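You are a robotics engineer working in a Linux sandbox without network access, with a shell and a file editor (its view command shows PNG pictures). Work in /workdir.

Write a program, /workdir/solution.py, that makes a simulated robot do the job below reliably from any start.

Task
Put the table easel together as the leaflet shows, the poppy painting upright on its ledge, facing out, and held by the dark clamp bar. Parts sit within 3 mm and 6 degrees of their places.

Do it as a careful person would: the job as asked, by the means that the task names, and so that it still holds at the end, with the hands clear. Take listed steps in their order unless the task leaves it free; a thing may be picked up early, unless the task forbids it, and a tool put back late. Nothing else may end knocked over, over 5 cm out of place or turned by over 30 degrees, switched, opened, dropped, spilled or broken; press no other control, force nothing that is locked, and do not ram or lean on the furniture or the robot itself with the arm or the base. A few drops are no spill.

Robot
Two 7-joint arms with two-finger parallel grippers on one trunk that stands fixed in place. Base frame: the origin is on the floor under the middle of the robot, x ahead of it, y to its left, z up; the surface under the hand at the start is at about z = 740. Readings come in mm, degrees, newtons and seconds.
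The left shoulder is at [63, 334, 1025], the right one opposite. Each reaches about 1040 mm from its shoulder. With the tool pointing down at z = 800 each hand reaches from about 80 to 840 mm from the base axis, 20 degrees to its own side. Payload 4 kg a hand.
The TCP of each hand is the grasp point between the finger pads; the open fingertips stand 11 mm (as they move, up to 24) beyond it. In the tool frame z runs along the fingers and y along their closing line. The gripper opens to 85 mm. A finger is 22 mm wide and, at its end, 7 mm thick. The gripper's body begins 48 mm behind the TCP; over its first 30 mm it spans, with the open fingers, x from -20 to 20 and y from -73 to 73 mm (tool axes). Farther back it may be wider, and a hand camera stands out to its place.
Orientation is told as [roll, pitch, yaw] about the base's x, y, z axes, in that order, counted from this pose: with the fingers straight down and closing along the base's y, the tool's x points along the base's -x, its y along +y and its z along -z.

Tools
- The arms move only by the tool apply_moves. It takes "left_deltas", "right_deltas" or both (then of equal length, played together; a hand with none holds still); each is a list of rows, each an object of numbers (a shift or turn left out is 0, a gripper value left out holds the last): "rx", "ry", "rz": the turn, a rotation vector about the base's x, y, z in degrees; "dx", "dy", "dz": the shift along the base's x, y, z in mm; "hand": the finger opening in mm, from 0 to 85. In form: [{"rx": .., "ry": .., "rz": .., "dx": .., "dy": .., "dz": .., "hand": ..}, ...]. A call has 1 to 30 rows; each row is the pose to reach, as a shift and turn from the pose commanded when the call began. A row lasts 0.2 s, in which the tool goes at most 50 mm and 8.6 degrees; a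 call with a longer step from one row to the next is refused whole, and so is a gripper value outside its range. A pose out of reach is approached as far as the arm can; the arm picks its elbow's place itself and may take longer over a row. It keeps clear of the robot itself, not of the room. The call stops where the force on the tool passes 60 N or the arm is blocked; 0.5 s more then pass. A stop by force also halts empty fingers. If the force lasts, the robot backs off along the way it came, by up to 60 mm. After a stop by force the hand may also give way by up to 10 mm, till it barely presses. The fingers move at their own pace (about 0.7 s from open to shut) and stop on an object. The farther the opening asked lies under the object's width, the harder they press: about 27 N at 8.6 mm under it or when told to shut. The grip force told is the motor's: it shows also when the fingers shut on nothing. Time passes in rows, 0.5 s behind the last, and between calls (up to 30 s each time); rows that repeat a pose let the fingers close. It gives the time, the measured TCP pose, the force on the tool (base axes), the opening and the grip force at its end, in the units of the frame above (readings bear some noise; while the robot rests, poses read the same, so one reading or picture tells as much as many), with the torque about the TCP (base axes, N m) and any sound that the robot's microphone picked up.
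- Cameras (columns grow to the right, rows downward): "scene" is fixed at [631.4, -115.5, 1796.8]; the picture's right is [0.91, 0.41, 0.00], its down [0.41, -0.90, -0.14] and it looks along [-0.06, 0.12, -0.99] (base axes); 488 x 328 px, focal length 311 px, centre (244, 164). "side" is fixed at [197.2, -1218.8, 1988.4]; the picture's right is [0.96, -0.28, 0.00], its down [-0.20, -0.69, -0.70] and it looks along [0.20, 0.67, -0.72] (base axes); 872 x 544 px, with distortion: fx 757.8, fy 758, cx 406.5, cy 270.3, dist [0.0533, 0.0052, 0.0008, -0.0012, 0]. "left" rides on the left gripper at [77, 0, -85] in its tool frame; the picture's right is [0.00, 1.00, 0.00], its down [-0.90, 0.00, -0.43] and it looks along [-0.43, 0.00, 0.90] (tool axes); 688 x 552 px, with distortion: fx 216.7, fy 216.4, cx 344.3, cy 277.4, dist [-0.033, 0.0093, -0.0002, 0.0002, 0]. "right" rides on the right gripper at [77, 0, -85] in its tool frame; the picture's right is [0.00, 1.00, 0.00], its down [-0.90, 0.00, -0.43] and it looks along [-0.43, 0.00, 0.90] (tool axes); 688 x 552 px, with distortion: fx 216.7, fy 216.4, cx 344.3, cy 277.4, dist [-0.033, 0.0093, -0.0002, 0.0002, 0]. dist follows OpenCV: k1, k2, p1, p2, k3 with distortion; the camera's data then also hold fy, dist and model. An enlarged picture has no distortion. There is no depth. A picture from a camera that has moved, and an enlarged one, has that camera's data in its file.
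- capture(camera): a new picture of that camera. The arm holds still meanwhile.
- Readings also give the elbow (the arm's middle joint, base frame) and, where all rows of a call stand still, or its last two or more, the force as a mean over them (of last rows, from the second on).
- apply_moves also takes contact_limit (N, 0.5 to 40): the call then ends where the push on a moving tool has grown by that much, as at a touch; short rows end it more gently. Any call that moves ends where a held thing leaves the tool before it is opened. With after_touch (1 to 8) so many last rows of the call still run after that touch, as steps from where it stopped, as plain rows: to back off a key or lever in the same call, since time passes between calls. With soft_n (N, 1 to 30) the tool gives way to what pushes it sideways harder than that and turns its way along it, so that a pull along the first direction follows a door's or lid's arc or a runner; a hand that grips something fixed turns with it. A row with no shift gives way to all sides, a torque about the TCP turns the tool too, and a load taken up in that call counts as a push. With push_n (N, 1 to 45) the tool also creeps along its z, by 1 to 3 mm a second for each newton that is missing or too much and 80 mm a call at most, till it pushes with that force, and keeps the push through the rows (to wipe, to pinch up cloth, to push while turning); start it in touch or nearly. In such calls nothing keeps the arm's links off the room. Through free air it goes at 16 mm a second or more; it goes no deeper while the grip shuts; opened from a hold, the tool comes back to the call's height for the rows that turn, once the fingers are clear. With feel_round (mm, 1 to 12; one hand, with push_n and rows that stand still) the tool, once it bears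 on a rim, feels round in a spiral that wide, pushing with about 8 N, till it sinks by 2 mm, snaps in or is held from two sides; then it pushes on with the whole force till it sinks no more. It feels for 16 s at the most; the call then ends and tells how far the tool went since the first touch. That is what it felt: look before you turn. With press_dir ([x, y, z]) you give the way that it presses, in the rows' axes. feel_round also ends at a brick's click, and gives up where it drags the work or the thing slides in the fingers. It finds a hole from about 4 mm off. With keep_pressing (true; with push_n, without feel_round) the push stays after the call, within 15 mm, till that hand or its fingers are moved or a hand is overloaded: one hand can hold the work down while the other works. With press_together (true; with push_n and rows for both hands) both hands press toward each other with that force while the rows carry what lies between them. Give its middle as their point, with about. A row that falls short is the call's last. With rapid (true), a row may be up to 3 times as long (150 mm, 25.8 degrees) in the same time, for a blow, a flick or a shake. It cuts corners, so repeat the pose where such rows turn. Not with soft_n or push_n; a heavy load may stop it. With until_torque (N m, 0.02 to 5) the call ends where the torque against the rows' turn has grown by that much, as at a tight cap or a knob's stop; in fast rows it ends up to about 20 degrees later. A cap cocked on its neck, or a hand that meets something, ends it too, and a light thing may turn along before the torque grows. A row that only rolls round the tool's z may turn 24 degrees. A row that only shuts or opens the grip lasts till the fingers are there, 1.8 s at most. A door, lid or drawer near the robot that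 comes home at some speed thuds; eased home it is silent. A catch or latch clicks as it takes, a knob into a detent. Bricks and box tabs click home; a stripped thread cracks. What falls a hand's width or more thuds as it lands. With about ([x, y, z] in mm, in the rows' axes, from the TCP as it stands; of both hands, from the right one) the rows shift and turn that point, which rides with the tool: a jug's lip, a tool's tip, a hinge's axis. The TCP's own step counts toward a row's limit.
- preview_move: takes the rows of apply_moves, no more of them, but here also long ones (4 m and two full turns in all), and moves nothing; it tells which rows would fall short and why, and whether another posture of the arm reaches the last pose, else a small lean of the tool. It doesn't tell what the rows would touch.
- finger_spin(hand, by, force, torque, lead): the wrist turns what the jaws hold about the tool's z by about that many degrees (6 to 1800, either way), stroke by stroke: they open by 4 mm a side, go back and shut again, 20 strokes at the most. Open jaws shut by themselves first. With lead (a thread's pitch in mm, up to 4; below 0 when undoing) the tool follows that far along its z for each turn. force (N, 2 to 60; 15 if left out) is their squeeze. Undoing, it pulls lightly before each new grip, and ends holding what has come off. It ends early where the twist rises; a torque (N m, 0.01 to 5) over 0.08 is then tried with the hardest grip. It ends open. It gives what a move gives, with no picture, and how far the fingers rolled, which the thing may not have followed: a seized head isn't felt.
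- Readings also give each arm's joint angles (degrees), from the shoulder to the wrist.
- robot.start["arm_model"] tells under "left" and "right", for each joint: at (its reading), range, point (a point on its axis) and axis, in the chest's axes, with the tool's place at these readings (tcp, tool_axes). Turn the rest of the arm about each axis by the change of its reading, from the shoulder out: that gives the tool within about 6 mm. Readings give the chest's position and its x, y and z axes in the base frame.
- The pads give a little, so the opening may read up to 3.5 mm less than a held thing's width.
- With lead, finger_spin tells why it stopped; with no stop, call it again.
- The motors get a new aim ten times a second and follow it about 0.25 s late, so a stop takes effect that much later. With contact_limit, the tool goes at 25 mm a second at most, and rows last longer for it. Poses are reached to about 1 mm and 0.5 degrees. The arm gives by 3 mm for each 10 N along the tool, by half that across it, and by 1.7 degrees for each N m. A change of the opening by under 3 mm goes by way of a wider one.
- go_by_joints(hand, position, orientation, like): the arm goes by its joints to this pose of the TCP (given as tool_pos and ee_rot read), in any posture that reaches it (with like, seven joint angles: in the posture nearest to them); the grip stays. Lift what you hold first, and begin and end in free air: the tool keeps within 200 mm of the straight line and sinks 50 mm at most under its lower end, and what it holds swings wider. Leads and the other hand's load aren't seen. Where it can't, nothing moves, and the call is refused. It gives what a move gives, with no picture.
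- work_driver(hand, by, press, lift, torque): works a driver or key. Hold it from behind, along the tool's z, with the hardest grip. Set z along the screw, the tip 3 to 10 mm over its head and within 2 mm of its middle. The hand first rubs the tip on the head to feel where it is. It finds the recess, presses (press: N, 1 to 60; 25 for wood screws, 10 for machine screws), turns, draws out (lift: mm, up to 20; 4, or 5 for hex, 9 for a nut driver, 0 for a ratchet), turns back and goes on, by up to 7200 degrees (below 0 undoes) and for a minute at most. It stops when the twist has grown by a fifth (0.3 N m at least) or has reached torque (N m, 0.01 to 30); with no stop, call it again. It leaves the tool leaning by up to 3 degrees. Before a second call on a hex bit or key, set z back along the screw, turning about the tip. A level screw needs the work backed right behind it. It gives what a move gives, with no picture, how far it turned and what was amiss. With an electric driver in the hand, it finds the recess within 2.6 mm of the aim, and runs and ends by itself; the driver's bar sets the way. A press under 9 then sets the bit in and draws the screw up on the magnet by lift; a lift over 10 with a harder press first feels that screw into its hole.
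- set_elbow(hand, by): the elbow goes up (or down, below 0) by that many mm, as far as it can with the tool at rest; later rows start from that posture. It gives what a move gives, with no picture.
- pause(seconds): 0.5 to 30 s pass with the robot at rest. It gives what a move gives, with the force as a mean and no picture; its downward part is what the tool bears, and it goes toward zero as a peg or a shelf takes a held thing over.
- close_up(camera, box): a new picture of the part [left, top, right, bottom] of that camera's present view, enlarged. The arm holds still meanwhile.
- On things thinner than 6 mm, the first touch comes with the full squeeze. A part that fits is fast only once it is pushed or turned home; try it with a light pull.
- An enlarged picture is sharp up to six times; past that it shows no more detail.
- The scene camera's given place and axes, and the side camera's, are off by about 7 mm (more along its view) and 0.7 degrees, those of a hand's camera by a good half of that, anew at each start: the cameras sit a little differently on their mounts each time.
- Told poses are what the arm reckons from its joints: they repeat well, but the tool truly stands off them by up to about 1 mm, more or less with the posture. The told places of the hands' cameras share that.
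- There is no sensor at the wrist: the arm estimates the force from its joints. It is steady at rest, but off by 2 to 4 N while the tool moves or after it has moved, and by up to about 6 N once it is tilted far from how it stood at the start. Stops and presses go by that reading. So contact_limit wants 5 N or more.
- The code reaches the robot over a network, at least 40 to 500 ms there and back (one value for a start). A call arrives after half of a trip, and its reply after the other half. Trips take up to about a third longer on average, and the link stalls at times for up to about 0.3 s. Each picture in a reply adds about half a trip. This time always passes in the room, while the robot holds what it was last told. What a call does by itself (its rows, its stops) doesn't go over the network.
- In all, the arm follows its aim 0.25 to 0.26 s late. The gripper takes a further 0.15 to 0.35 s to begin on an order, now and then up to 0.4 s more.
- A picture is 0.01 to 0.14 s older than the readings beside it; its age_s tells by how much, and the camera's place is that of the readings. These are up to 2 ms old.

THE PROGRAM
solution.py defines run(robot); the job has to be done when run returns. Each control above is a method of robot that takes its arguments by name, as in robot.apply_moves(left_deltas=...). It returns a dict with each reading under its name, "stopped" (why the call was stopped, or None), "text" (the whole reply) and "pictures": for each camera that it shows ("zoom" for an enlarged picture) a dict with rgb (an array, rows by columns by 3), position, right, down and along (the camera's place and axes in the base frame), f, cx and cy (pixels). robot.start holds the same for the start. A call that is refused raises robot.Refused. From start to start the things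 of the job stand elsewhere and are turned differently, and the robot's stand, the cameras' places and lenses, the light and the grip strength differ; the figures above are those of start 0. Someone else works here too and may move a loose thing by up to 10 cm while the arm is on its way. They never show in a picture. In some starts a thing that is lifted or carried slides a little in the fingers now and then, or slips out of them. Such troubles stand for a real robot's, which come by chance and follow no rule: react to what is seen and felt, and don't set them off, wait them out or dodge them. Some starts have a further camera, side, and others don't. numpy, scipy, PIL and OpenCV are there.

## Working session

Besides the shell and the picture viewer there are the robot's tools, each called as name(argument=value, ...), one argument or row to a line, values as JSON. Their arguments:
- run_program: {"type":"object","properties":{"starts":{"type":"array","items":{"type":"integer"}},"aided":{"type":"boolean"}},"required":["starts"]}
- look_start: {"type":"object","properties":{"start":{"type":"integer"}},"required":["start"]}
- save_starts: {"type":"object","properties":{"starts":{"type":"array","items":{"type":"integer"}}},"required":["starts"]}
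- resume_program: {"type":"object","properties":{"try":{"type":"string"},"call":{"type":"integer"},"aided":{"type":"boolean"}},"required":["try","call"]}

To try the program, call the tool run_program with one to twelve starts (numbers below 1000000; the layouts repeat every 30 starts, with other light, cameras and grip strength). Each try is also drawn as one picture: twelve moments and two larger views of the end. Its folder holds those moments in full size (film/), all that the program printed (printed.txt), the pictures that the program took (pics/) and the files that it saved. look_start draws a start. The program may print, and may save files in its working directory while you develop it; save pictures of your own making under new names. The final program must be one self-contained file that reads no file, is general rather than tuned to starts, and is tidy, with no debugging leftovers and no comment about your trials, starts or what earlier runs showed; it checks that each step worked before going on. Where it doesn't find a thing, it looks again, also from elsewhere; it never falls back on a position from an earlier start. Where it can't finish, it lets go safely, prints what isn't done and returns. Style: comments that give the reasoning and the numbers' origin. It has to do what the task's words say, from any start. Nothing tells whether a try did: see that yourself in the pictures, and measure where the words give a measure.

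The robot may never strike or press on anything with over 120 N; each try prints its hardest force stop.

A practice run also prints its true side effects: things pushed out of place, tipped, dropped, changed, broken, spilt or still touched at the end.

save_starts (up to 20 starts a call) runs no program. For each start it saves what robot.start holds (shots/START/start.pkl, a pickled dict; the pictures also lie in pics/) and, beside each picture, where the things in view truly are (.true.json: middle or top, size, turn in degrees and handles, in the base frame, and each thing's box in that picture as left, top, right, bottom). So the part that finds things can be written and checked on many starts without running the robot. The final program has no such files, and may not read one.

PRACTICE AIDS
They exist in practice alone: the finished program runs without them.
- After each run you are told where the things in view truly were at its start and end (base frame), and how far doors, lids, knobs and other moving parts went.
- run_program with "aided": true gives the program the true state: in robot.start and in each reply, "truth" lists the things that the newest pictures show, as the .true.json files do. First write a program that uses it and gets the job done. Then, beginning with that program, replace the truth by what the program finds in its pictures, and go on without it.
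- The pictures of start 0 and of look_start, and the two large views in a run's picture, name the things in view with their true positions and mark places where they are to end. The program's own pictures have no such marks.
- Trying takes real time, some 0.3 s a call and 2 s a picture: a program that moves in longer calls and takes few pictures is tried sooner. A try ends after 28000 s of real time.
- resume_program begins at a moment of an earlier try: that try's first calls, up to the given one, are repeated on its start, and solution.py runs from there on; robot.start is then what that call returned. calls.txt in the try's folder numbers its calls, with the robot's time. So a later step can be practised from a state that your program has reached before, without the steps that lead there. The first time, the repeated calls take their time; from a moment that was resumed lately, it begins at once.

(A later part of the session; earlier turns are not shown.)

```bash
cd /workdir && cat src/i_handling.py src/j_work.py
```

```text
# ---------------------------------------------------------------------------
# Taking parts up and setting them down
# ---------------------------------------------------------------------------

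LIFT = 45.0  # mm straight up, clear of the other parts


def finger_room(obstacles, opening, *poses):
    return min(room([(hand_shape(opening), np.eye(4))], T, obstacles, 5) for T in poses)


def way_in(obstacles, T, width):
    """The widest opening with which the fingers get round a part to the pose T, and their room; or None."""
    shut = finger_room(obstacles, width, T)
    for spare in (14, 9, 5) if shut > 0.5 else ():
        opened = finger_room(obstacles, width + spare, T, T @ shift(z=-20))
        if opened > 0.5:
            return width + spare, min(shut, opened)
    return None


class Handling(Survey):
    def nearer_hand(self, step):
        return self.hands[int((step.side or (inv(self.base.pose) @ step.part.pose)[1, 3]) > 0)]

    def holds(self, hand, step):
        """Lists of ways to take the step's part that are clear here and on the way in: its pose, grasp, opening."""
        part = step.part
        obstacles = self.obstacles(hand, [part])
        poses = [part.pose] if step.engaged() else step.alike()
        for grasps in step.grasps(hand.side):
            options = []
            for (rank, grasp), P in itertools.product(enumerate(grasps), poses):
                width = width_in(part.shape, grasp)
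                entry = (P @ grasp)[2, 2] < -0.55 and way_in(obstacles, P @ grasp, width)
                if entry:
                    way = [step.short_of_seat(mm) @ grasp for mm in np.linspace(0, step.depth + step.hover, 4)]
                    there = min(finger_room(obstacles, width, *way), finger_room(obstacles, width + 10, way[0]))
                    opening, here = entry
                    if there > 0.3:
                        options.append((min(here, 2) + there / 2 + opening / 6 - rank / 10, P, grasp, opening))
            if options:
                yield [option[1:] for option in sorted(options, key=lambda option: -option[0])[:5]]

    def take(self, hand, part, grasp, opening):
        """From just before the grasp: goes in by feel and shuts the fingers."""
        T, width = part.pose @ grasp, width_in(part.shape, grasp)
        hand.move([T @ shift(z=-45)], opening)
        if not hand.feel_to(T):
            raise Setback("the fingers met something on their way")
        hand.grip(0)
        if abs(hand.opening - width) > 2.5:
            raise Setback(f"the fingers shut to {hand.opening:.0f} mm, not {width}")
        hand.load, hand.hold, hand.width = part, inv(grasp), hand.opening

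    def lay(self, hand, P):
        """Sets the held part down by feel and lets go. It may settle otherwise than meant, so it is to be found anew."""
        part, T = hand.load, P @ inv(hand.hold)
        if self.travel(hand, [[shift(z=LIFT) @ T, T]]) is None:
            raise Setback("there is no way to set it down")
        hand.feel_to(T)
        self.withdraw(hand)
        self.lose(part)

    def set_aside(self, hand, step):
        """Shifts the step's part or turns it round, held wherever it is free, so that there is room for its grasp."""
        part, start = step.part, step.lying()
        obstacles, middle = self.obstacles(hand, [part]), part.shape.middle
        offsets = [apply(turn(z=angle), (mm, 0, 0)) for mm in (12, 20, 35) for angle in range(0, 360, 45)]
        goal = None
        for offset, yaw in itertools.product([np.zeros(3)] + offsets, (0, 180) if part is self.ledge else (0,)):
            turned = start @ shift(*middle) @ turn(z=yaw) @ shift(*-middle)
            part.pose = shift(*0.7 * offset) @ turned  # the rest is to spare
            if room([(part.shape, np.eye(4))], shift(*offset[:2], 3) @ turned, obstacles) > 0.5:
                if any(self.holds(hand, step)):
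                    goal = shift(*offset) @ turned
                    break
        part.pose = start
        log('aside', goal is not None and gap(start, goal))  #DEV
        for grasp in plain_grasps(part) if goal is not None else ():
            T, width = start @ grasp, width_in(part.shape, grasp)
            entry = way_in(obstacles, T, width)
            if entry and entry[0] > width + 5 and way_in(obstacles, goal @ grasp, width):
                paths = [[T @ shift(z=-60)] + swing(T, goal @ grasp, long_way) for long_way in (False, True)]
                if self.travel(hand, paths, entry[0]) is not None:
                    self.take(hand, part, grasp, entry[0])
                    hand.move([shift(z=LIFT) @ hand.aim], pace=0.3)
                    self.lay(hand, goal)
                    return True
        return False

    def approach(self, hand, step):
        """Goes to just before a grasp from which the arm can do the whole step. Gives that hold, or None."""
        obstacles = self.obstacles(hand, [step.part])
        for holds in self.holds(hand, step):
            plans = []
            for (P, grasp, opening), long_way in itertools.product(holds, (False, True)):
                T, seated, lead_in = P @ grasp, step.seat() @ grasp, [Q @ grasp for Q in step.lead_in()]
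                movers = [(hand_shape(width_in(step.part.shape, grasp)), np.eye(4)), (step.part.shape, inv(grasp))]
                carry = self.route(hand, movers, shift(z=LIFT) @ T, lead_in[0], obstacles, long_way)
                carry = [T] if step.engaged() else carry and carry + lead_in
                if carry:
                    plans.append(([T @ shift(z=-60), T, *carry, seated, seated @ shift(z=-60)], P, grasp, opening))
            k = self.travel(hand, [plan[0] for plan in plans], holds[0][2])
            log('grasp', step.title, len(holds), len(plans), k)  #DEV
            if k is not None:
                return plans[k][1:]
        return None

    def reach_for(self, step):
        """Brings the nearer hand, or else the other, to just before a grasp. Gives that hand and its hold."""
        part = step.part
        nearer = self.nearer_hand(step)
        # The leaflet's room is a cautious guess, but where the part lies it can't be.
        farthest = apply(inv(self.board.pose) @ part.pose, part.shape.corners)[:, 0].max()
        for hand in [nearer] if step.side else [nearer, self.other(nearer)]:
            for self.leaflet_back in sorted({0, max(0, farthest + 25 - LEAFLET.corners[:, 0].min())}):
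                self.park(self.other(hand))
                hold = self.approach(hand, step)
                if hold:
                    return hand, hold
        self.park(self.other(nearer))
        if not any(self.holds(nearer, step)) and self.set_aside(nearer, step):
            raise Setback("it had to be set aside first")
        raise Setback("there is no way to take it")

    def pick(self, step):
        """Takes the step's part, after a look from close by. Gives the hand that has it."""
        part = step.part
        hand, (P, grasp, opening) = self.reach_for(step)
        views = [self.view(hand, apply(P, part.shape.corners), 15)]
        seen = self.refit(part, views, Guess(part.shape, P, doubt(P, 0.7, 0.5, 2), part.shape.middle))
        DEV.show('pick')  #DEV
        DEV.compare(part, seen, 'pick')  #DEV
        if seen.support < SEEN:
            self.lose(part)
            raise Setback("it no longer lies where it was seen")
        part.pose = seen.pose
        if step.engaged():
            self.take(hand, part, grasp, opening)
        else:
            part.pose = part.origin = min(step.alike(), key=lambda Q: sum(apart(P, Q)))
            self.take(hand, part, grasp, opening)
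            hand.move([shift(z=LIFT) @ hand.aim], pace=0.3)
        return hand

    def withdraw(self, hand):
        """Lets go of what the fingers are shut on, and backs away if they are near anything."""
        if hand.reading("gripper_force") > 5 and hand.opening > 3:
            hand.grip(min(85, hand.opening + 10))
        hand.load = None
        if room(hand.movers(), hand.at, self.obstacles(hand)) < 20:
            hand.move([hand.aim @ shift(z=-60)], pace=0.4)


# ---------------------------------------------------------------------------
# Fitting parts, checking them, and getting over setbacks
# ---------------------------------------------------------------------------

TRIES = 8  # at one step
# How a part may have slid between the pads (tool axes): turned about their closing line, and shifted.
SLIDES = np.array([shift(x, 0, z) @ turned for turned in (turn(y=angle) for angle in range(-30, 31))
                   for x in range(-8, 9, 2) for z in range(-6, 15, 2)])


def shows_poppies(view, T):
    """Whether the front of a painting at T has blooms, redder than its canvas, above its middle. Its back is plain."""
    y, z = np.meshgrid(np.arange(-70, 71, 2), np.arange(25, 106, 2))
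    rgb = view.colours(view.project(apply(T, np.dstack([np.full(y.shape, -5), y, z])))[0])
    redness = (rgb[..., 0] - rgb[..., 1]) / (rgb[..., 0] + rgb[..., 1] + 20)
    blooms = redness > np.median(redness) + 0.06
    log('poppies', blooms.mean(), z[blooms].mean() if blooms.any() else None)  #DEV
    return blooms.mean() > 0.02 and z[blooms].mean() > PAINTING.middle[2]


class Work(Handling):
    def standing(self, part):
        """What is known of a part of the easel before another look at it: each has some play."""
        if part is self.base:
            return Guess(BASE, part.pose, [2, 2, 0.1, *LEVEL, 1], BASE.middle)
        if part.shape is POST:
            return Guess(POST, part.pose, [1, 1, 0.1, 0.7, 0.7, 1], np.zeros(3))
        return Guess(part.shape, part.pose, [2] * 6, np.zeros(3))

    def in_fingers(self, hand, T):
        """What is known of a held part: it can slide between the pads, and turn about their closing line."""
        pads = inv(T) @ hand.pads
        closing = np.abs(pads[:3, 1]) > 0.7
        return Guess(hand.load.shape, T, np.r_[np.where(closing, 1, 4), np.where(closing, 5, 1)], pads[:3, 3])

    def measure(self, hand, step, watchers):
        """Finds the held part and what it is to go on in the same pictures, so that the cameras' errors cancel."""
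        part, carriers, expected = hand.load, step.carriers, hand.at @ hand.hold
        views = [self.view(each, step.mouths(), 35) for each in watchers]
        views.append(self.view(watchers[-1], np.vstack([step.mouths(), apply(expected, part.shape.corners)]), 70))
        known = self.things([part])
        held = self.refit(part, views, self.in_fingers(hand, expected))
        if held.support < SURE:
            slid = likeliest(views, part.shape, expected, hand.pads @ SLIDES @ inv(hand.pads) @ expected, known)
            held = best_of([held] + [fit(views, [self.in_fingers(hand, T)], known, 2)[0] for T in slid])
        guesses = [self.in_fingers(hand, held.pose)] + [self.standing(carrier) for carrier in carriers]
        sightings = fit(views, guesses, self.things([part] + carriers), 4)
        DEV.show('measure')  #DEV
        for each, seen in zip([part] + carriers, sightings):
            DEV.compare(each, seen, f'  moved {gap(each.pose, seen.pose)}')  #DEV
            if seen.support > SEEN:
                each.pose = seen.pose
            elif each is part or seen.samples > 60:
                raise Setback(f"the {each.name} isn't to be seen where it should be")
        log('  rel', gap(step.seat(), part.pose))  #DEV
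        hand.hold = inv(hand.at) @ part.pose

    def steady(self, hand):
        """Holds the base by the foot on the hand's side: pushed sideways, it slides at 2 N."""
        foot = self.base.pose @ shift(y=101 * hand.side) @ turn(z=90)
        obstacles = self.obstacles(hand)
        grips = [foot @ pinch(0, 58 * end, 12, end, tilt, 22) for end in (1, -1) for tilt in (25, 15)]
        grips = [T for T in grips if finger_room(obstacles, 45, T) > 4]
        k = self.travel(hand, [[T @ shift(z=-50), T] for T in grips], 45)
        if k is None:
            return False
        if not hand.feel_to(grips[k]):
            raise Setback("the steadying hand met something")
        hand.grip(0)
        return True

    def watch(self, hand, step):
        """Brings the other hand to where it sees the joint. Gives the hands whose cameras do."""
        other = self.other(hand)
        sights = [(azimuth, elevation) for round_by, elevation in step.sights
                  for azimuth in (180 + round_by * hand.side, -round_by * hand.side)]
        if step.part.shape is PEG and self.steady(other):
            return [hand, other]
        return [hand, other] if self.face(other, step.mouths().mean(0) + (0, 0, 10), sights, 220) else [hand]

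    def ease_in(self, hand, step, rim, watchers):
        """Brings the part past an edge that it meets rim mm short of its seat. Gives the aim's allowance.

        The base slides under the least drag, so a part that bears on the edge is lifted, looked at
        again and tried a little to the side. Going 4.5 mm too far presses with 7 N or so.
        """
        way = step.direction()
        across = np.array([self.base.pose[:3, 0], np.cross(way, self.base.pose[:3, 0])])
        # Friction leaves the arm some tenths of a mm off its aim, alike in like moves.
        allowance = gap(hand.at @ hand.hold, hand.aim @ hand.hold)
        for k, aside in enumerate(step.asides):
            allowance[:3] -= allowance[:3] @ way * way
            aside = np.r_[aside @ across, 0, 0, 0]
            hand.play([moved(step.short_of_seat(rim + mm), allowance + aside) @ inv(hand.hold)
                       for mm in (4, 2, 0.5, -1, -2.5, -4.5, -4.5)])
            miss = gap(step.short_of_seat(rim), hand.at @ hand.hold)
            log('  peck', k, aside[:3], miss)  #DEV
            if miss[:3] @ way > 1.8:
                return allowance + aside
            allowance -= 0.4 * (miss - aside)
            hand.play([shift(*(-mm * way)) @ hand.aim for mm in (4, 9, 9)])
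            if k % 5 == 1:
                self.measure(hand, step, watchers)
        raise Setback("it catches on an edge")

    def insert(self, hand, step, watchers):
        allowance = np.zeros(6)
        for rim in [rim for rim in step.rims if rim < step.to_go() + 2]:
            if step.to_go() > rim + 8:
                hand.feel_to(moved(step.short_of_seat(rim + 4), allowance) @ inv(hand.hold))
            allowance = self.ease_in(hand, step, rim, watchers)
        hand.feel_to(moved(step.short_of_seat(-1), allowance) @ inv(hand.hold))
        hand.press(step.direction(), step.push)

    def inspect(self, step, views):
        """Looks for the step's part, let go, in its place or on the way there, and notes whether it is home."""
        part = step.part
        around = [self.base] + [carrier for carrier in step.carriers if carrier is not self.base]
        known = self.things([part])
        seen = fit(views, [Guess(part.shape, step.seat(), [2] * 6, np.zeros(3))], known, 4)[0]
        if seen.support < SURE:
            way = [step.short_of_seat(mm) @ turn(x=roll) for mm in np.arange(0, step.depth, 2) for roll in range(-4, 5)]
            stuck = best_of(fit(views, [Guess(part.shape, T, [2] * 6, np.zeros(3))], known, 4)[0]
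                            for T in likeliest(views, part.shape, step.seat(), way, known))
            seen = stuck if stuck.support > seen.support + 0.03 else seen
        part.pose = seen.pose
        sightings = fit(views, [self.standing(each) for each in [part] + around], self.things([part] + around), 4)
        DEV.show('verify')  #DEV
        for each, seen in zip([part] + around, sightings):
            DEV.compare(each, seen, 'verify')  #DEV
            if seen.support > SEEN:
                each.pose = seen.pose
        log('INSPECT', step.title, DEV.rec.n, gap(step.seat(), part.pose), step.off(0))  #DEV
        if sightings[0].support > SEEN:
            part.fitted = step.seated()
        elif not part.fitted or sightings[0].samples > 100:  # what hardly shows any more stays as last seen
            part.fitted, part.pose = False, None
        self.settle()

    def check_easel(self, current=None):
        """Looks the easel over from the front: what has been fitted, and the current step's part."""
        hand = next(hand for hand in self.hands if not hand.load)
        self.park(self.other(hand))
        whole = apply(self.base.pose, box(-60, 40, -112, 112, 0, 262))
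        views = []
        for side in (1, -1):
            sights = [(180 + round_by * side, elevation) for elevation in (25, 35, 50) for round_by in (40, 55, 20)]
            if self.face(hand, whole.mean(0), sights, 290):
                views.append(self.view(hand, whole, 20))
        seen = self.refit(self.base, views, self.standing(self.base))
        if seen.support < SEEN:
            self.lose(self.base)
            raise Setback("the easel isn't to be seen where it stood")
        self.base.pose = seen.pose
        self.settle()
        for step in self.steps:
            if step.part.fitted or step is current:
                self.inspect(step, views)
        if self.painting.fitted and not any(shows_poppies(view, self.painting.pose) for view in views):
            raise Setback("the poppies don't show upright from the front")

    def find_front(self, hand):
        """The painting's shape is alike from both sides: a look at one tells which it is."""
        self.park(self.other(hand))
        for T in (facing_robot(self.painting.pose) @ half for half in HALF_TURNS[:2]):
            ahead = np.degrees(np.arctan2(-T[1, 0], -T[0, 0]))
            sights = [(ahead + round_by, elevation) for elevation in (45, 55) for round_by in (0, 30, -30)]
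            if self.face(hand, apply(T, PAINTING.middle), sights, 260):
                view = self.view(hand, apply(T, PAINTING.corners), 20)
                seen = self.refit(self.painting, [view], Guess(PAINTING, T, [1] * 6, PAINTING.middle))
                DEV.show('front')  #DEV
                if seen.support < SEEN:
                    break
                if shows_poppies(view, seen.pose):
                    self.painting.pose = T
                    return
        self.lose(self.painting)
        raise Setback("its poppies aren't to be seen")

    def put_in(self, step):
        part = step.part
        if part.pose is None or self.base.pose is None:
            raise Setback("it isn't to be found")
        hand = next((each for each in self.hands if each.load is part), None)
        if hand is None:
            self.free_hands(keep=False)
            if part is self.painting and not step.engaged():
                self.find_front(self.nearer_hand(step))
            hand = self.pick(step)
        engaged = step.engaged()
        way = step.lead_in() + [step.short_of_seat(mm) for mm in (step.depth, 5)]
        if not engaged and self.travel(hand, [[T @ inv(hand.hold) for T in way]]) is None:
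            raise Setback("there is no way to its place")
        self.leaflet_back = 0
        watchers = self.watch(hand, step)
        self.measure(hand, step, watchers)
        if not engaged:
            if finger_room(self.obstacles(hand), round(hand.opening), *(T @ inv(hand.hold) for T in way)) < 0:
                raise Setback("it has slid too far in the fingers")
            hand.move([step.short_of_seat(step.depth + 6) @ inv(hand.hold)], pace=0.2)
            self.measure(hand, step, watchers)
        self.insert(hand, step, watchers)
        self.measure(hand, step, watchers)
        if not step.engaged():
            raise Setback("it didn't go in")
        for each in watchers:
            self.withdraw(each)
        places = np.vstack([apply(T, part.shape.corners) for T in (step.seat(), part.pose)])
        self.focus = places.mean(0)
        self.inspect(step, [self.view(each, places, 60) for each in watchers])
        if not part.fitted:
            raise Setback("it isn't home")

    def free_hands(self, keep):
        """Backs the hands off. A part that is still held loose is put back where it came from, unless it is kept."""
        for hand in sorted(self.hands, key=lambda hand: hand.load is not None):
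            step = next((step for step in self.steps if step.part is hand.load), None)
            if hand.has_lost_load():
                self.withdraw(hand)
                self.lose(step.part)
            elif step is None or step.engaged():
                self.withdraw(hand)
            else:
                inside = step.depth + step.hover - step.to_go() if self.base.pose is not None else 0
                if inside > 5 and step.off(step.to_go())[0] < 30:
                    hand.move([shift(*-inside * step.direction()) @ hand.at], pace=0.2)
                if not keep:
                    self.park(self.other(hand))
                    self.lay(hand, step.part.origin)

    def recover(self, step, keep):
        """Finds out anew how things stand: in the easel if the trouble was there, and on the table."""
        part = step.part
        self.free_hands(keep)
        where = self.focus if part.pose is None else apply(part.pose, part.shape.middle)
        if self.base.pose is not None and where is not None and not part.fitted:
            if np.linalg.norm((where - self.base.pose[:3, 3])[:2]) < 105:
                self.check_easel(None if any(hand.load for hand in self.hands) else step)
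        if self.base.pose is None or not (part.fitted or step.engaged()):
            self.find_missing(where)

    def assemble(self):
        self.survey()
        setbacks, unsure = collections.Counter(), False
        while True:
            waiting = [step for step in self.steps if not step.part.fitted]
            step = (waiting or self.steps[-1:])[0]
            try:
                if unsure:
                    self.recover(step, keep=setbacks[step] % 2)  # every other time with a new grasp
                elif waiting:
                    self.put_in(step)
                else:
                    self.check_easel()
                    if all(step.part.fitted for step in self.steps):
                        return
                unsure = False
            except (Setback, self.robot.Refused) as trouble:
                print(f"The {step.title}: {trouble}.")
                setbacks[step] += 1
                unsure = True
                if setbacks[step] == TRIES:
                    raise Setback(f"{TRIES} tries at the {step.title} came to nothing") from trouble

    def stand_back(self):
        """Lets go of everything and takes the hands away, as far as each can."""
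        with contextlib.suppress(Setback, self.robot.Refused):
            self.free_hands(keep=False)
        for hand in self.hands:
            with contextlib.suppress(Setback, self.robot.Refused):
                self.park(hand)


def run(robot):
    work = Work(robot)
    try:
        work.assemble()
        print("The easel is together, and all its parts were seen in their places.")
    except (Setback, robot.Refused) as trouble:
        undone = [step.title for step in work.steps if not step.part.fitted] or ["the last check"]
        print(f"Not done: {', '.join(undone)} ({trouble}).")
    work.stand_back()
```

```bash
cd /workdir && cat src/dev_rec.py tools/build.py && python3 tools/build.py dev && python3 -c "import solution"
```

```text
import pickle, time, os, sys, traceback
np.set_printoptions(precision=2, suppress=True, linewidth=220)
class DEV:
    draw = None
    last = None
    @staticmethod
    def fitted(views, guesses, others, sightings, H):
        DEV.last = (views, guesses, others, sightings, H, [v.camera for v in views], [v.jitter for v in views])
    @staticmethod
    def show(tag):
        if DEV.draw: DEV.draw(tag)
    @staticmethod
    def compare(part, seen=None, tag=''):
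        if part.pose is None: print(tag, part.name, 'NOT FOUND'); return
        T = seen.pose if seen else part.pose
        c = apply(T, part.shape.middle)
        cands = [t for t in (DEV.rec.truth or []) if t['name'].endswith(part.name)]
        t = min(cands, key=lambda t: np.linalg.norm(c - t['centre']), default=None)
        print(tag, part.name, c, rotvec(T[:3, :3]), seen and (round(float(seen.support), 2), int(seen.samples)), 'err', t and c - t['centre'])
    @staticmethod
    def scene(views, bench):
        if DEV.draw:
            DEV.last = (views, [Guess(s, T, 0, 0) for s, T in bench.things()], [], [Sighting(T, 0, 0) for s, T in bench.things()], None, [v.camera for v in views], None)
            DEV.draw('scene')
def log(*a, **k): print(*a, **k)
class Rec:
    def __init__(s, robot, old=None):
        s.robot = robot; s.Refused = robot.Refused; s.old = old
        s.start = old['calls'][0][2] if old else robot.start
        s.n = 0; s.states = {}; s.state = old['state'] if old else None; s.h = 'left'
        if RESUME and not old:
            s.state = pickle.load(open(RESUME[0] + '/states.pkl', 'rb'))[RESUME[1]]
            s.start = {**s.state['start'], **{k: v for k, v in s.start.items() if k not in ('pictures', 'arm_model')}}
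        if s.state: s.n = s.state['n']; s.states[s.n] = s.state
        s.calls = [('start', {}, s.start)]; s.truth = s.start.get('truth')
        DEV.rec = s
    def __getattr__(s, name):
        def call(**kw):
            if s.old:
                if len(s.calls) >= len(s.old['calls']): raise SystemExit('log ends')
                n0, kw0, r = s.old['calls'][len(s.calls)]
                if n0 != name: raise SystemExit(f'replay differs at {s.n+1}: {n0} / {name}')
            else:
                try: r = getattr(s.robot, name)(**kw)
                except s.Refused as e: r = str(e)
            s.calls.append((name, kw, r))
            if isinstance(r, str): print('   REFUSED', name, r); raise s.Refused(r)
            s.n += 1
            s.truth = r.get('truth') or s.truth
            if 'fall short' in r.get('text', '') and name == 'preview_move': print('   PREVIEW', r['text'][:200])
            if 'clock' in r:
                h = kw.get('hand') or ('left' if 'left_deltas' in kw else 'right' if 'right_deltas' in kw else s.h); s.h = h
                extra = [l for l in r['text'].split('\n') if not l.startswith(('left_', 'right_', 'chest', 'clock', 'left joints', 'right joints'))]
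                print(f'   #{s.n} t={r["clock"]} {h[0]}', name[:5], r[h+'_tool_pos'], r[h+'_ee_rot'], 'F', r[h+'_contact_force'], 'o', r[h+'_opening'], r[h+'_gripper_force'], 'J', [int(a) for a in r[h+'_joint angles']], {k: v for k, v in kw.items() if k in ('contact_limit', 'push_n', 'soft_n')} or '', *extra)
            return r
        return call
def _checkpoint(w):
    start = {**DEV.rec.start, **w.hands[0].readings, 'pictures': {k: DEV.rec.start['pictures'][k] for k in ('left', 'right')}}
    DEV.rec.states[DEV.rec.n] = dict(n=DEV.rec.n, start=start, parts=[(None if p.pose is None else p.pose.copy(), p.fitted) for p in w.parts],
        hands=[(h.mount, h.aim, h.load and w.parts.index(h.load), h.hold) for h in w.hands])
    print('CHECKPOINT', DEV.rec.n, 'cpu', round(time.process_time()))
_survey, _put_in = Work.survey, Work.put_in
def _dev_survey(w):
    st = DEV.rec.state
    if not st:
        _survey(w); _checkpoint(w); return
    for p, (T, f) in zip(w.parts, st['parts']): p.pose, p.fitted = T, f
    for h, (m, a, l, hold) in zip(w.hands, st['hands']): h.mount, h.aim, h.load, h.hold = m, a, l and w.parts[l], hold
def _dev_put_in(w, step, **k):
    _put_in(w, step, **k); _checkpoint(w)
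    if STOP and step.title.startswith(STOP): raise SystemExit
Work.survey, Work.put_in = _dev_survey, _dev_put_in
_run = run
def run(robot):
    offline = 'offline' in vars(type(robot))
    rec = Rec(robot, robot.offline if offline else None)
    t0 = time.time()
    real = sys.stdout
    if not offline: sys.stdout = open('dev.txt', 'w')
    try: _run(rec)
    except SystemExit as e: print(e)
    except Exception: traceback.print_exc(file=sys.stdout)
    finally:
        print('cpu', round(time.process_time()), 'real', round(time.time() - t0))
        if not offline:
            for name, data in (('log.pkl', dict(calls=rec.calls, state=rec.state)), ('states.pkl', rec.states)):
                with open(name, 'wb') as f: pickle.dump(data, f)
            sys.stdout.close(); sys.stdout = real
            print(''.join(l for l in open('dev.txt') if l.startswith(('The ', 'cpu', 'Not', 'Trace')))[-500:])
import sys,glob,re,os
# [STOP=title] build.py [final | dev [run call]]
src=''.join(open(f).read() for f in sorted(glob.glob('/workdir/src/[a-z]_*.py')))
if len(sys.argv)>1 and sys.argv[1]=='final':
    src=''.join(l for l in src.splitlines(True) if '#DEV' not in l).rstrip()+'\n'
else:
    res=(glob.glob(f'/workdir/runs/{sys.argv[2]}*')[0],int(sys.argv[3])) if len(sys.argv)>3 else None
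    if os.environ.get('EXTRA'): src+=open(os.environ['EXTRA']).read()
    src+=f'\nRESUME={res!r}\nSTOP={os.environ.get("STOP")!r}\n'+open('/workdir/src/dev_rec.py').read()
if __name__=='__main__':
    compile(src,'solution.py','exec'); open('/workdir/solution.py','w').write(src)
```

run_program(
  starts=[0,1,3,4,8,14],
  aided=true,
)

```text
start 0: the program ran to its end; ended at 1918 s after 928 calls; force stops 0; side effects: none; picture: runs/027_start0/film.png
truly, at the start (base frame, mm): easel post middle [470.0, 219.0, 763.0], turned 89.0 degrees; easel peg middle [465.0, 16.0, 755.0], turned -164.0 degrees; easel post middle [470.0, -289.0, 763.0], turned 91.0 degrees; easel peg middle [465.0, -86.0, 755.0], turned -164.0 degrees; easel ledge middle [542.0, 220.0, 770.0], turned -90.0 degrees; poppy painting middle [615.0, -275.0, 808.0], turned -90.0 degrees; dark clamp bar middle [674.0, 299.0, 762.0], turned 18.0 degrees; easel top rail middle [530.0, -285.0, 763.0], turned -90.0 degrees; easel base middle [575.0, -35.0, 767.0], turned -90.0 degrees; table easel drawing board middle [570.0, -35.0, 751.0], turned -90.0 degrees; table easel leaflet middle [890.0, -113.0, 873.0], turned -78.0 degrees
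truly, at the end (base frame, mm): easel post middle [576.0, 23.0, 881.0], turned 89.0 degrees; easel peg middle [578.0, 34.0, 813.0], turned 161.0 degrees; easel post middle [575.0, -97.0, 881.0], turned 89.0 degrees; easel peg middle [576.0, -109.0, 813.0], turned 20.0 degrees; easel ledge middle [561.0, -37.0, 833.0], turned -91.0 degrees; poppy painting middle [550.0, -37.0, 893.0], turned -91.0 degrees; dark clamp bar middle [568.0, -38.0, 960.0], turned -91.0 degrees; easel top rail middle [531.0, -285.0, 763.0], turned -90.0 degrees; easel base middle [577.0, -37.0, 767.0], turned -91.0 degrees; table easel drawing board middle [570.0, -35.0, 751.0], turned -90.0 degrees
ge: there is no way to take it.
The top rail: it isn't to be found.
The painting: there is no way to take it.
The painting: there is no way to take it.
The right post: there is no way to take it.
The painting: there is no way to take it.
The right post: there is no way to take it.
The ledge: there is no way to take it.
The right post: there is no way to take it.
The ledge: there is no way to take it.
The left post: there is no way to take it.
Traceback (most recent call last):
cpu 471 real 2426

start 1: the program ran to its end; ended at 656 s after 382 calls; force stops 0; side effects: none; picture: runs/027_start1/film.png
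truly, at the start (base frame, mm): easel post middle [420.0, 269.0, 763.0], turned 83.0 degrees; easel peg middle [415.0, 66.0, 755.0], turned -164.0 degrees; easel post middle [420.0, -239.0, 763.0], turned 96.0 degrees; easel peg middle [415.0, -36.0, 755.0], turned -164.0 degrees; easel ledge middle [492.0, 270.0, 770.0], turned -90.0 degrees; poppy painting middle [565.0, -225.0, 808.0], turned -90.0 degrees; dark clamp bar middle [623.0, 284.0, 763.0], turned -81.0 degrees; easel top rail middle [665.0, -75.0, 755.0], turned 87.0 degrees; easel base middle [525.0, 15.0, 767.0], turned -90.0 degrees; table easel drawing board middle [520.0, 15.0, 751.0], turned -90.0 degrees; table easel leaflet middle [831.0, -70.0, 873.0], turned -79.0 degrees
truly, at the end (base frame, mm): easel post middle [524.0, 74.0, 881.0], turned 90.0 degrees; easel peg middle [525.0, 83.0, 813.0], turned 165.0 degrees; easel post middle [524.0, -46.0, 881.0], turned 90.0 degrees; easel peg middle [525.0, -55.0, 813.0], turned 12.0 degrees; easel ledge middle [509.0, 14.0, 834.0], turned -90.0 degrees; poppy painting middle [498.0, 13.0, 893.0], turned -90.0 degrees; dark clamp bar middle [517.0, 15.0, 960.0], turned -90.0 degrees; easel top rail middle [523.0, 15.0, 999.0], turned -90.0 degrees; easel base middle [525.0, 13.0, 767.0], turned -90.0 degrees; table easel drawing board middle [520.0, 15.0, 751.0], turned -90.0 degrees
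The top rail: it slipped out of the fingers.
The top rail: it isn't home.
The painting: there is no way to take it.
The painting: there is no way to take it.
The left post: there is no way to take it.
Traceback (most recent call last):
cpu 127 real 764

start 3: the program ran to its end; ended at 863 s after 441 calls; force stops 0; side effects: none; picture: runs/027_start3/film.png
truly, at the start (base frame, mm): easel post middle [370.0, 169.0, 763.0], turned 91.0 degrees; easel peg middle [365.0, -34.0, 755.0], turned -164.0 degrees; easel post middle [370.0, -339.0, 763.0], turned 89.0 degrees; easel peg middle [365.0, -136.0, 755.0], turned -164.0 degrees; easel ledge middle [442.0, 170.0, 770.0], turned -90.0 degrees; poppy painting middle [515.0, -325.0, 808.0], turned -90.0 degrees; dark clamp bar middle [532.0, 170.0, 763.0], turned -90.0 degrees; easel top rail middle [464.0, -299.0, 755.0], turned 76.0 degrees; easel base middle [475.0, -85.0, 767.0], turned -90.0 degrees; table easel drawing board middle [470.0, -85.0, 751.0], turned -90.0 degrees; table easel leaflet middle [749.0, -151.0, 873.0], turned -92.0 degrees
truly, at the end (base frame, mm): easel post middle [474.0, -24.0, 881.0], turned 89.0 degrees; easel peg middle [476.0, -14.0, 813.0], turned 10.0 degrees; easel post middle [472.0, -144.0, 881.0], turned 89.0 degrees; easel peg middle [473.0, -153.0, 813.0], turned 166.0 degrees; easel ledge middle [458.0, -83.0, 833.0], turned -91.0 degrees; poppy painting middle [448.0, -83.0, 893.0], turned -91.0 degrees; dark clamp bar middle [466.0, -84.0, 960.0], turned -91.0 degrees; easel top rail middle [472.0, -84.0, 999.0], turned 89.0 degrees; easel base middle [475.0, -84.0, 767.0], turned -91.0 degrees; table easel drawing board middle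 [470.0, -85.0, 751.0], turned -90.0 degrees
The right post: it slipped out of the fingers.
The ledge: there is no way to take it.
The painting: there is no way to take it.
The ledge: there is no way to take it.
The clamp bar: it isn't home.
The clamp bar: the post isn't to be seen where it should be.
The left post: there is no way to take it.
Traceback (most recent call last):
cpu 161 real 1024

start 4: the program ran to its end; ended at 912 s after 441 calls; force stops 0; side effects: none; picture: runs/027_start4/film.png
truly, at the start (base frame, mm): easel post middle [470.0, 219.0, 763.0], turned 88.0 degrees; easel peg middle [465.0, 16.0, 755.0], turned -164.0 degrees; easel post middle [470.0, -289.0, 763.0], turned 92.0 degrees; easel peg middle [465.0, -86.0, 755.0], turned -164.0 degrees; easel ledge middle [542.0, 220.0, 770.0], turned -90.0 degrees; poppy painting middle [615.0, -275.0, 808.0], turned -90.0 degrees; dark clamp bar middle [711.0, 278.0, 760.0], turned -24.0 degrees; easel top rail middle [416.0, -258.0, 754.0], turned 97.0 degrees; easel base middle [575.0, -35.0, 767.0], turned -90.0 degrees; table easel drawing board middle [570.0, -35.0, 751.0], turned -90.0 degrees; table easel leaflet middle [874.0, -14.0, 873.0], turned -86.0 degrees
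truly, at the end (base frame, mm): easel post middle [576.0, 26.0, 881.0], turned 90.0 degrees; easel peg middle [577.0, 34.0, 813.0], turned 165.0 degrees; easel post middle [575.0, -94.0, 881.0], turned 90.0 degrees; easel peg middle [576.0, -103.0, 813.0], turned 13.0 degrees; easel ledge middle [560.0, -34.0, 834.0], turned -90.0 degrees; poppy painting middle [550.0, -34.0, 893.0], turned -91.0 degrees; dark clamp bar middle [568.0, -34.0, 960.0], turned -90.0 degrees; easel top rail middle [574.0, -34.0, 999.0], turned 89.0 degrees; easel base middle [577.0, -35.0, 767.0], turned -90.0 degrees; table easel drawing board middle [570.0, -35.0, 751.0], turned -90.0 degrees
: there is no way to take it.
The left post: there is no way to take it.
The ledge: there is no way to take it.
The painting: there is no way to take it.
The left post: there is no way to take it.
The ledge: there is no way to take it.
The left post: there is no way to take it.
The left post: there is no way to take it.
The ledge: there is no way to take it.
The left post: there is no way to take it.
The left post: there is no way to take it.
Traceback (most recent call last):
cpu 178 real 1033

start 8: the program ran to its end; ended at 703 s after 412 calls; force stops 0; side effects: none; picture: runs/027_start8/film.png
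truly, at the start (base frame, mm): easel post middle [470.0, 319.0, 763.0], turned 92.0 degrees; easel peg middle [465.0, 116.0, 755.0], turned -164.0 degrees; easel post middle [470.0, -189.0, 763.0], turned 88.0 degrees; easel peg middle [465.0, 14.0, 755.0], turned -164.0 degrees; easel ledge middle [526.0, 371.0, 769.0], turned -90.0 degrees; poppy painting middle [615.0, -175.0, 808.0], turned -90.0 degrees; dark clamp bar middle [664.0, 395.0, 763.0], turned 80.0 degrees; easel top rail middle [517.0, -267.0, 761.0], turned -97.0 degrees; easel base middle [575.0, 65.0, 767.0], turned -90.0 degrees; table easel drawing board middle [570.0, 65.0, 751.0], turned -90.0 degrees
truly, at the end (base frame, mm): easel post middle [575.0, 123.0, 881.0], turned 89.0 degrees; easel peg middle [576.0, 133.0, 813.0], turned 165.0 degrees; easel post middle [573.0, 3.0, 881.0], turned 89.0 degrees; easel peg middle [574.0, -6.0, 813.0], turned 15.0 degrees; easel ledge middle [559.0, 64.0, 833.0], turned -91.0 degrees; poppy painting middle [548.0, 63.0, 893.0], turned -91.0 degrees; dark clamp bar middle [567.0, 63.0, 960.0], turned -91.0 degrees; easel top rail middle [573.0, 63.0, 999.0], turned -91.0 degrees; easel base middle [575.0, 64.0, 767.0], turned -91.0 degrees; table easel drawing board middle [570.0, 65.0, 751.0], turned -90.0 degrees
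The painting: there is no way to take it.
The clamp bar: it isn't home.
The painting: there is no way to take it.
The painting: there is no way to take it.
The left post: there is no way to take it.
Traceback (most recent call last):
cpu 131 real 805

start 14: the program ran to its end; ended at 606 s after 325 calls; force stops 0; side effects: none; picture: runs/027_start14/film.png
truly, at the start (base frame, mm): easel post middle [420.0, 219.0, 763.0], turned 86.0 degrees; easel peg middle [415.0, 16.0, 755.0], turned -164.0 degrees; easel post middle [420.0, -289.0, 763.0], turned 94.0 degrees; easel peg middle [415.0, -86.0, 755.0], turned -164.0 degrees; easel ledge middle [519.0, 248.0, 770.0], turned 89.0 degrees; poppy painting middle [565.0, -275.0, 808.0], turned -90.0 degrees; dark clamp bar middle [613.0, 274.0, 763.0], turned 81.0 degrees; easel top rail middle [488.0, -348.0, 763.0], turned -102.0 degrees; easel base middle [525.0, -35.0, 767.0], turned -90.0 degrees; table easel drawing board middle [520.0, -35.0, 751.0], turned -90.0 degrees; table easel leaflet middle [835.0, -69.0, 873.0], turned -84.0 degrees
truly, at the end (base frame, mm): easel post middle [525.0, 23.0, 881.0], turned 90.0 degrees; easel peg middle [525.0, 31.0, 814.0], turned 168.0 degrees; easel post middle [525.0, -97.0, 881.0], turned 90.0 degrees; easel peg middle [430.0, -59.0, 766.0], turned -8.0 degrees; easel ledge middle [519.0, 248.0, 770.0], turned 89.0 degrees; poppy painting middle [565.0, -275.0, 808.0], turned -90.0 degrees; dark clamp bar middle [613.0, 274.0, 763.0], turned 81.0 degrees; easel top rail middle [488.0, -348.0, 763.0], turned -102.0 degrees
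nded pose is now the measured one.
The right peg: the fingers shut to 0 mm, not 14.
The right peg: the right arm was stopped: stopped in row 3 (right hand): the held thing left the tool; the commanded pose is now the measured one.
The right peg: the fingers shut to 6 mm, not 14.
The right peg: it no longer lies where it was seen.
The right peg: the fingers shut to 0 mm, not 14.
Not done: right peg, ledge, painting, clamp bar, top rail (8 tries at the right peg came to nothing).
cpu 139 real 686
```

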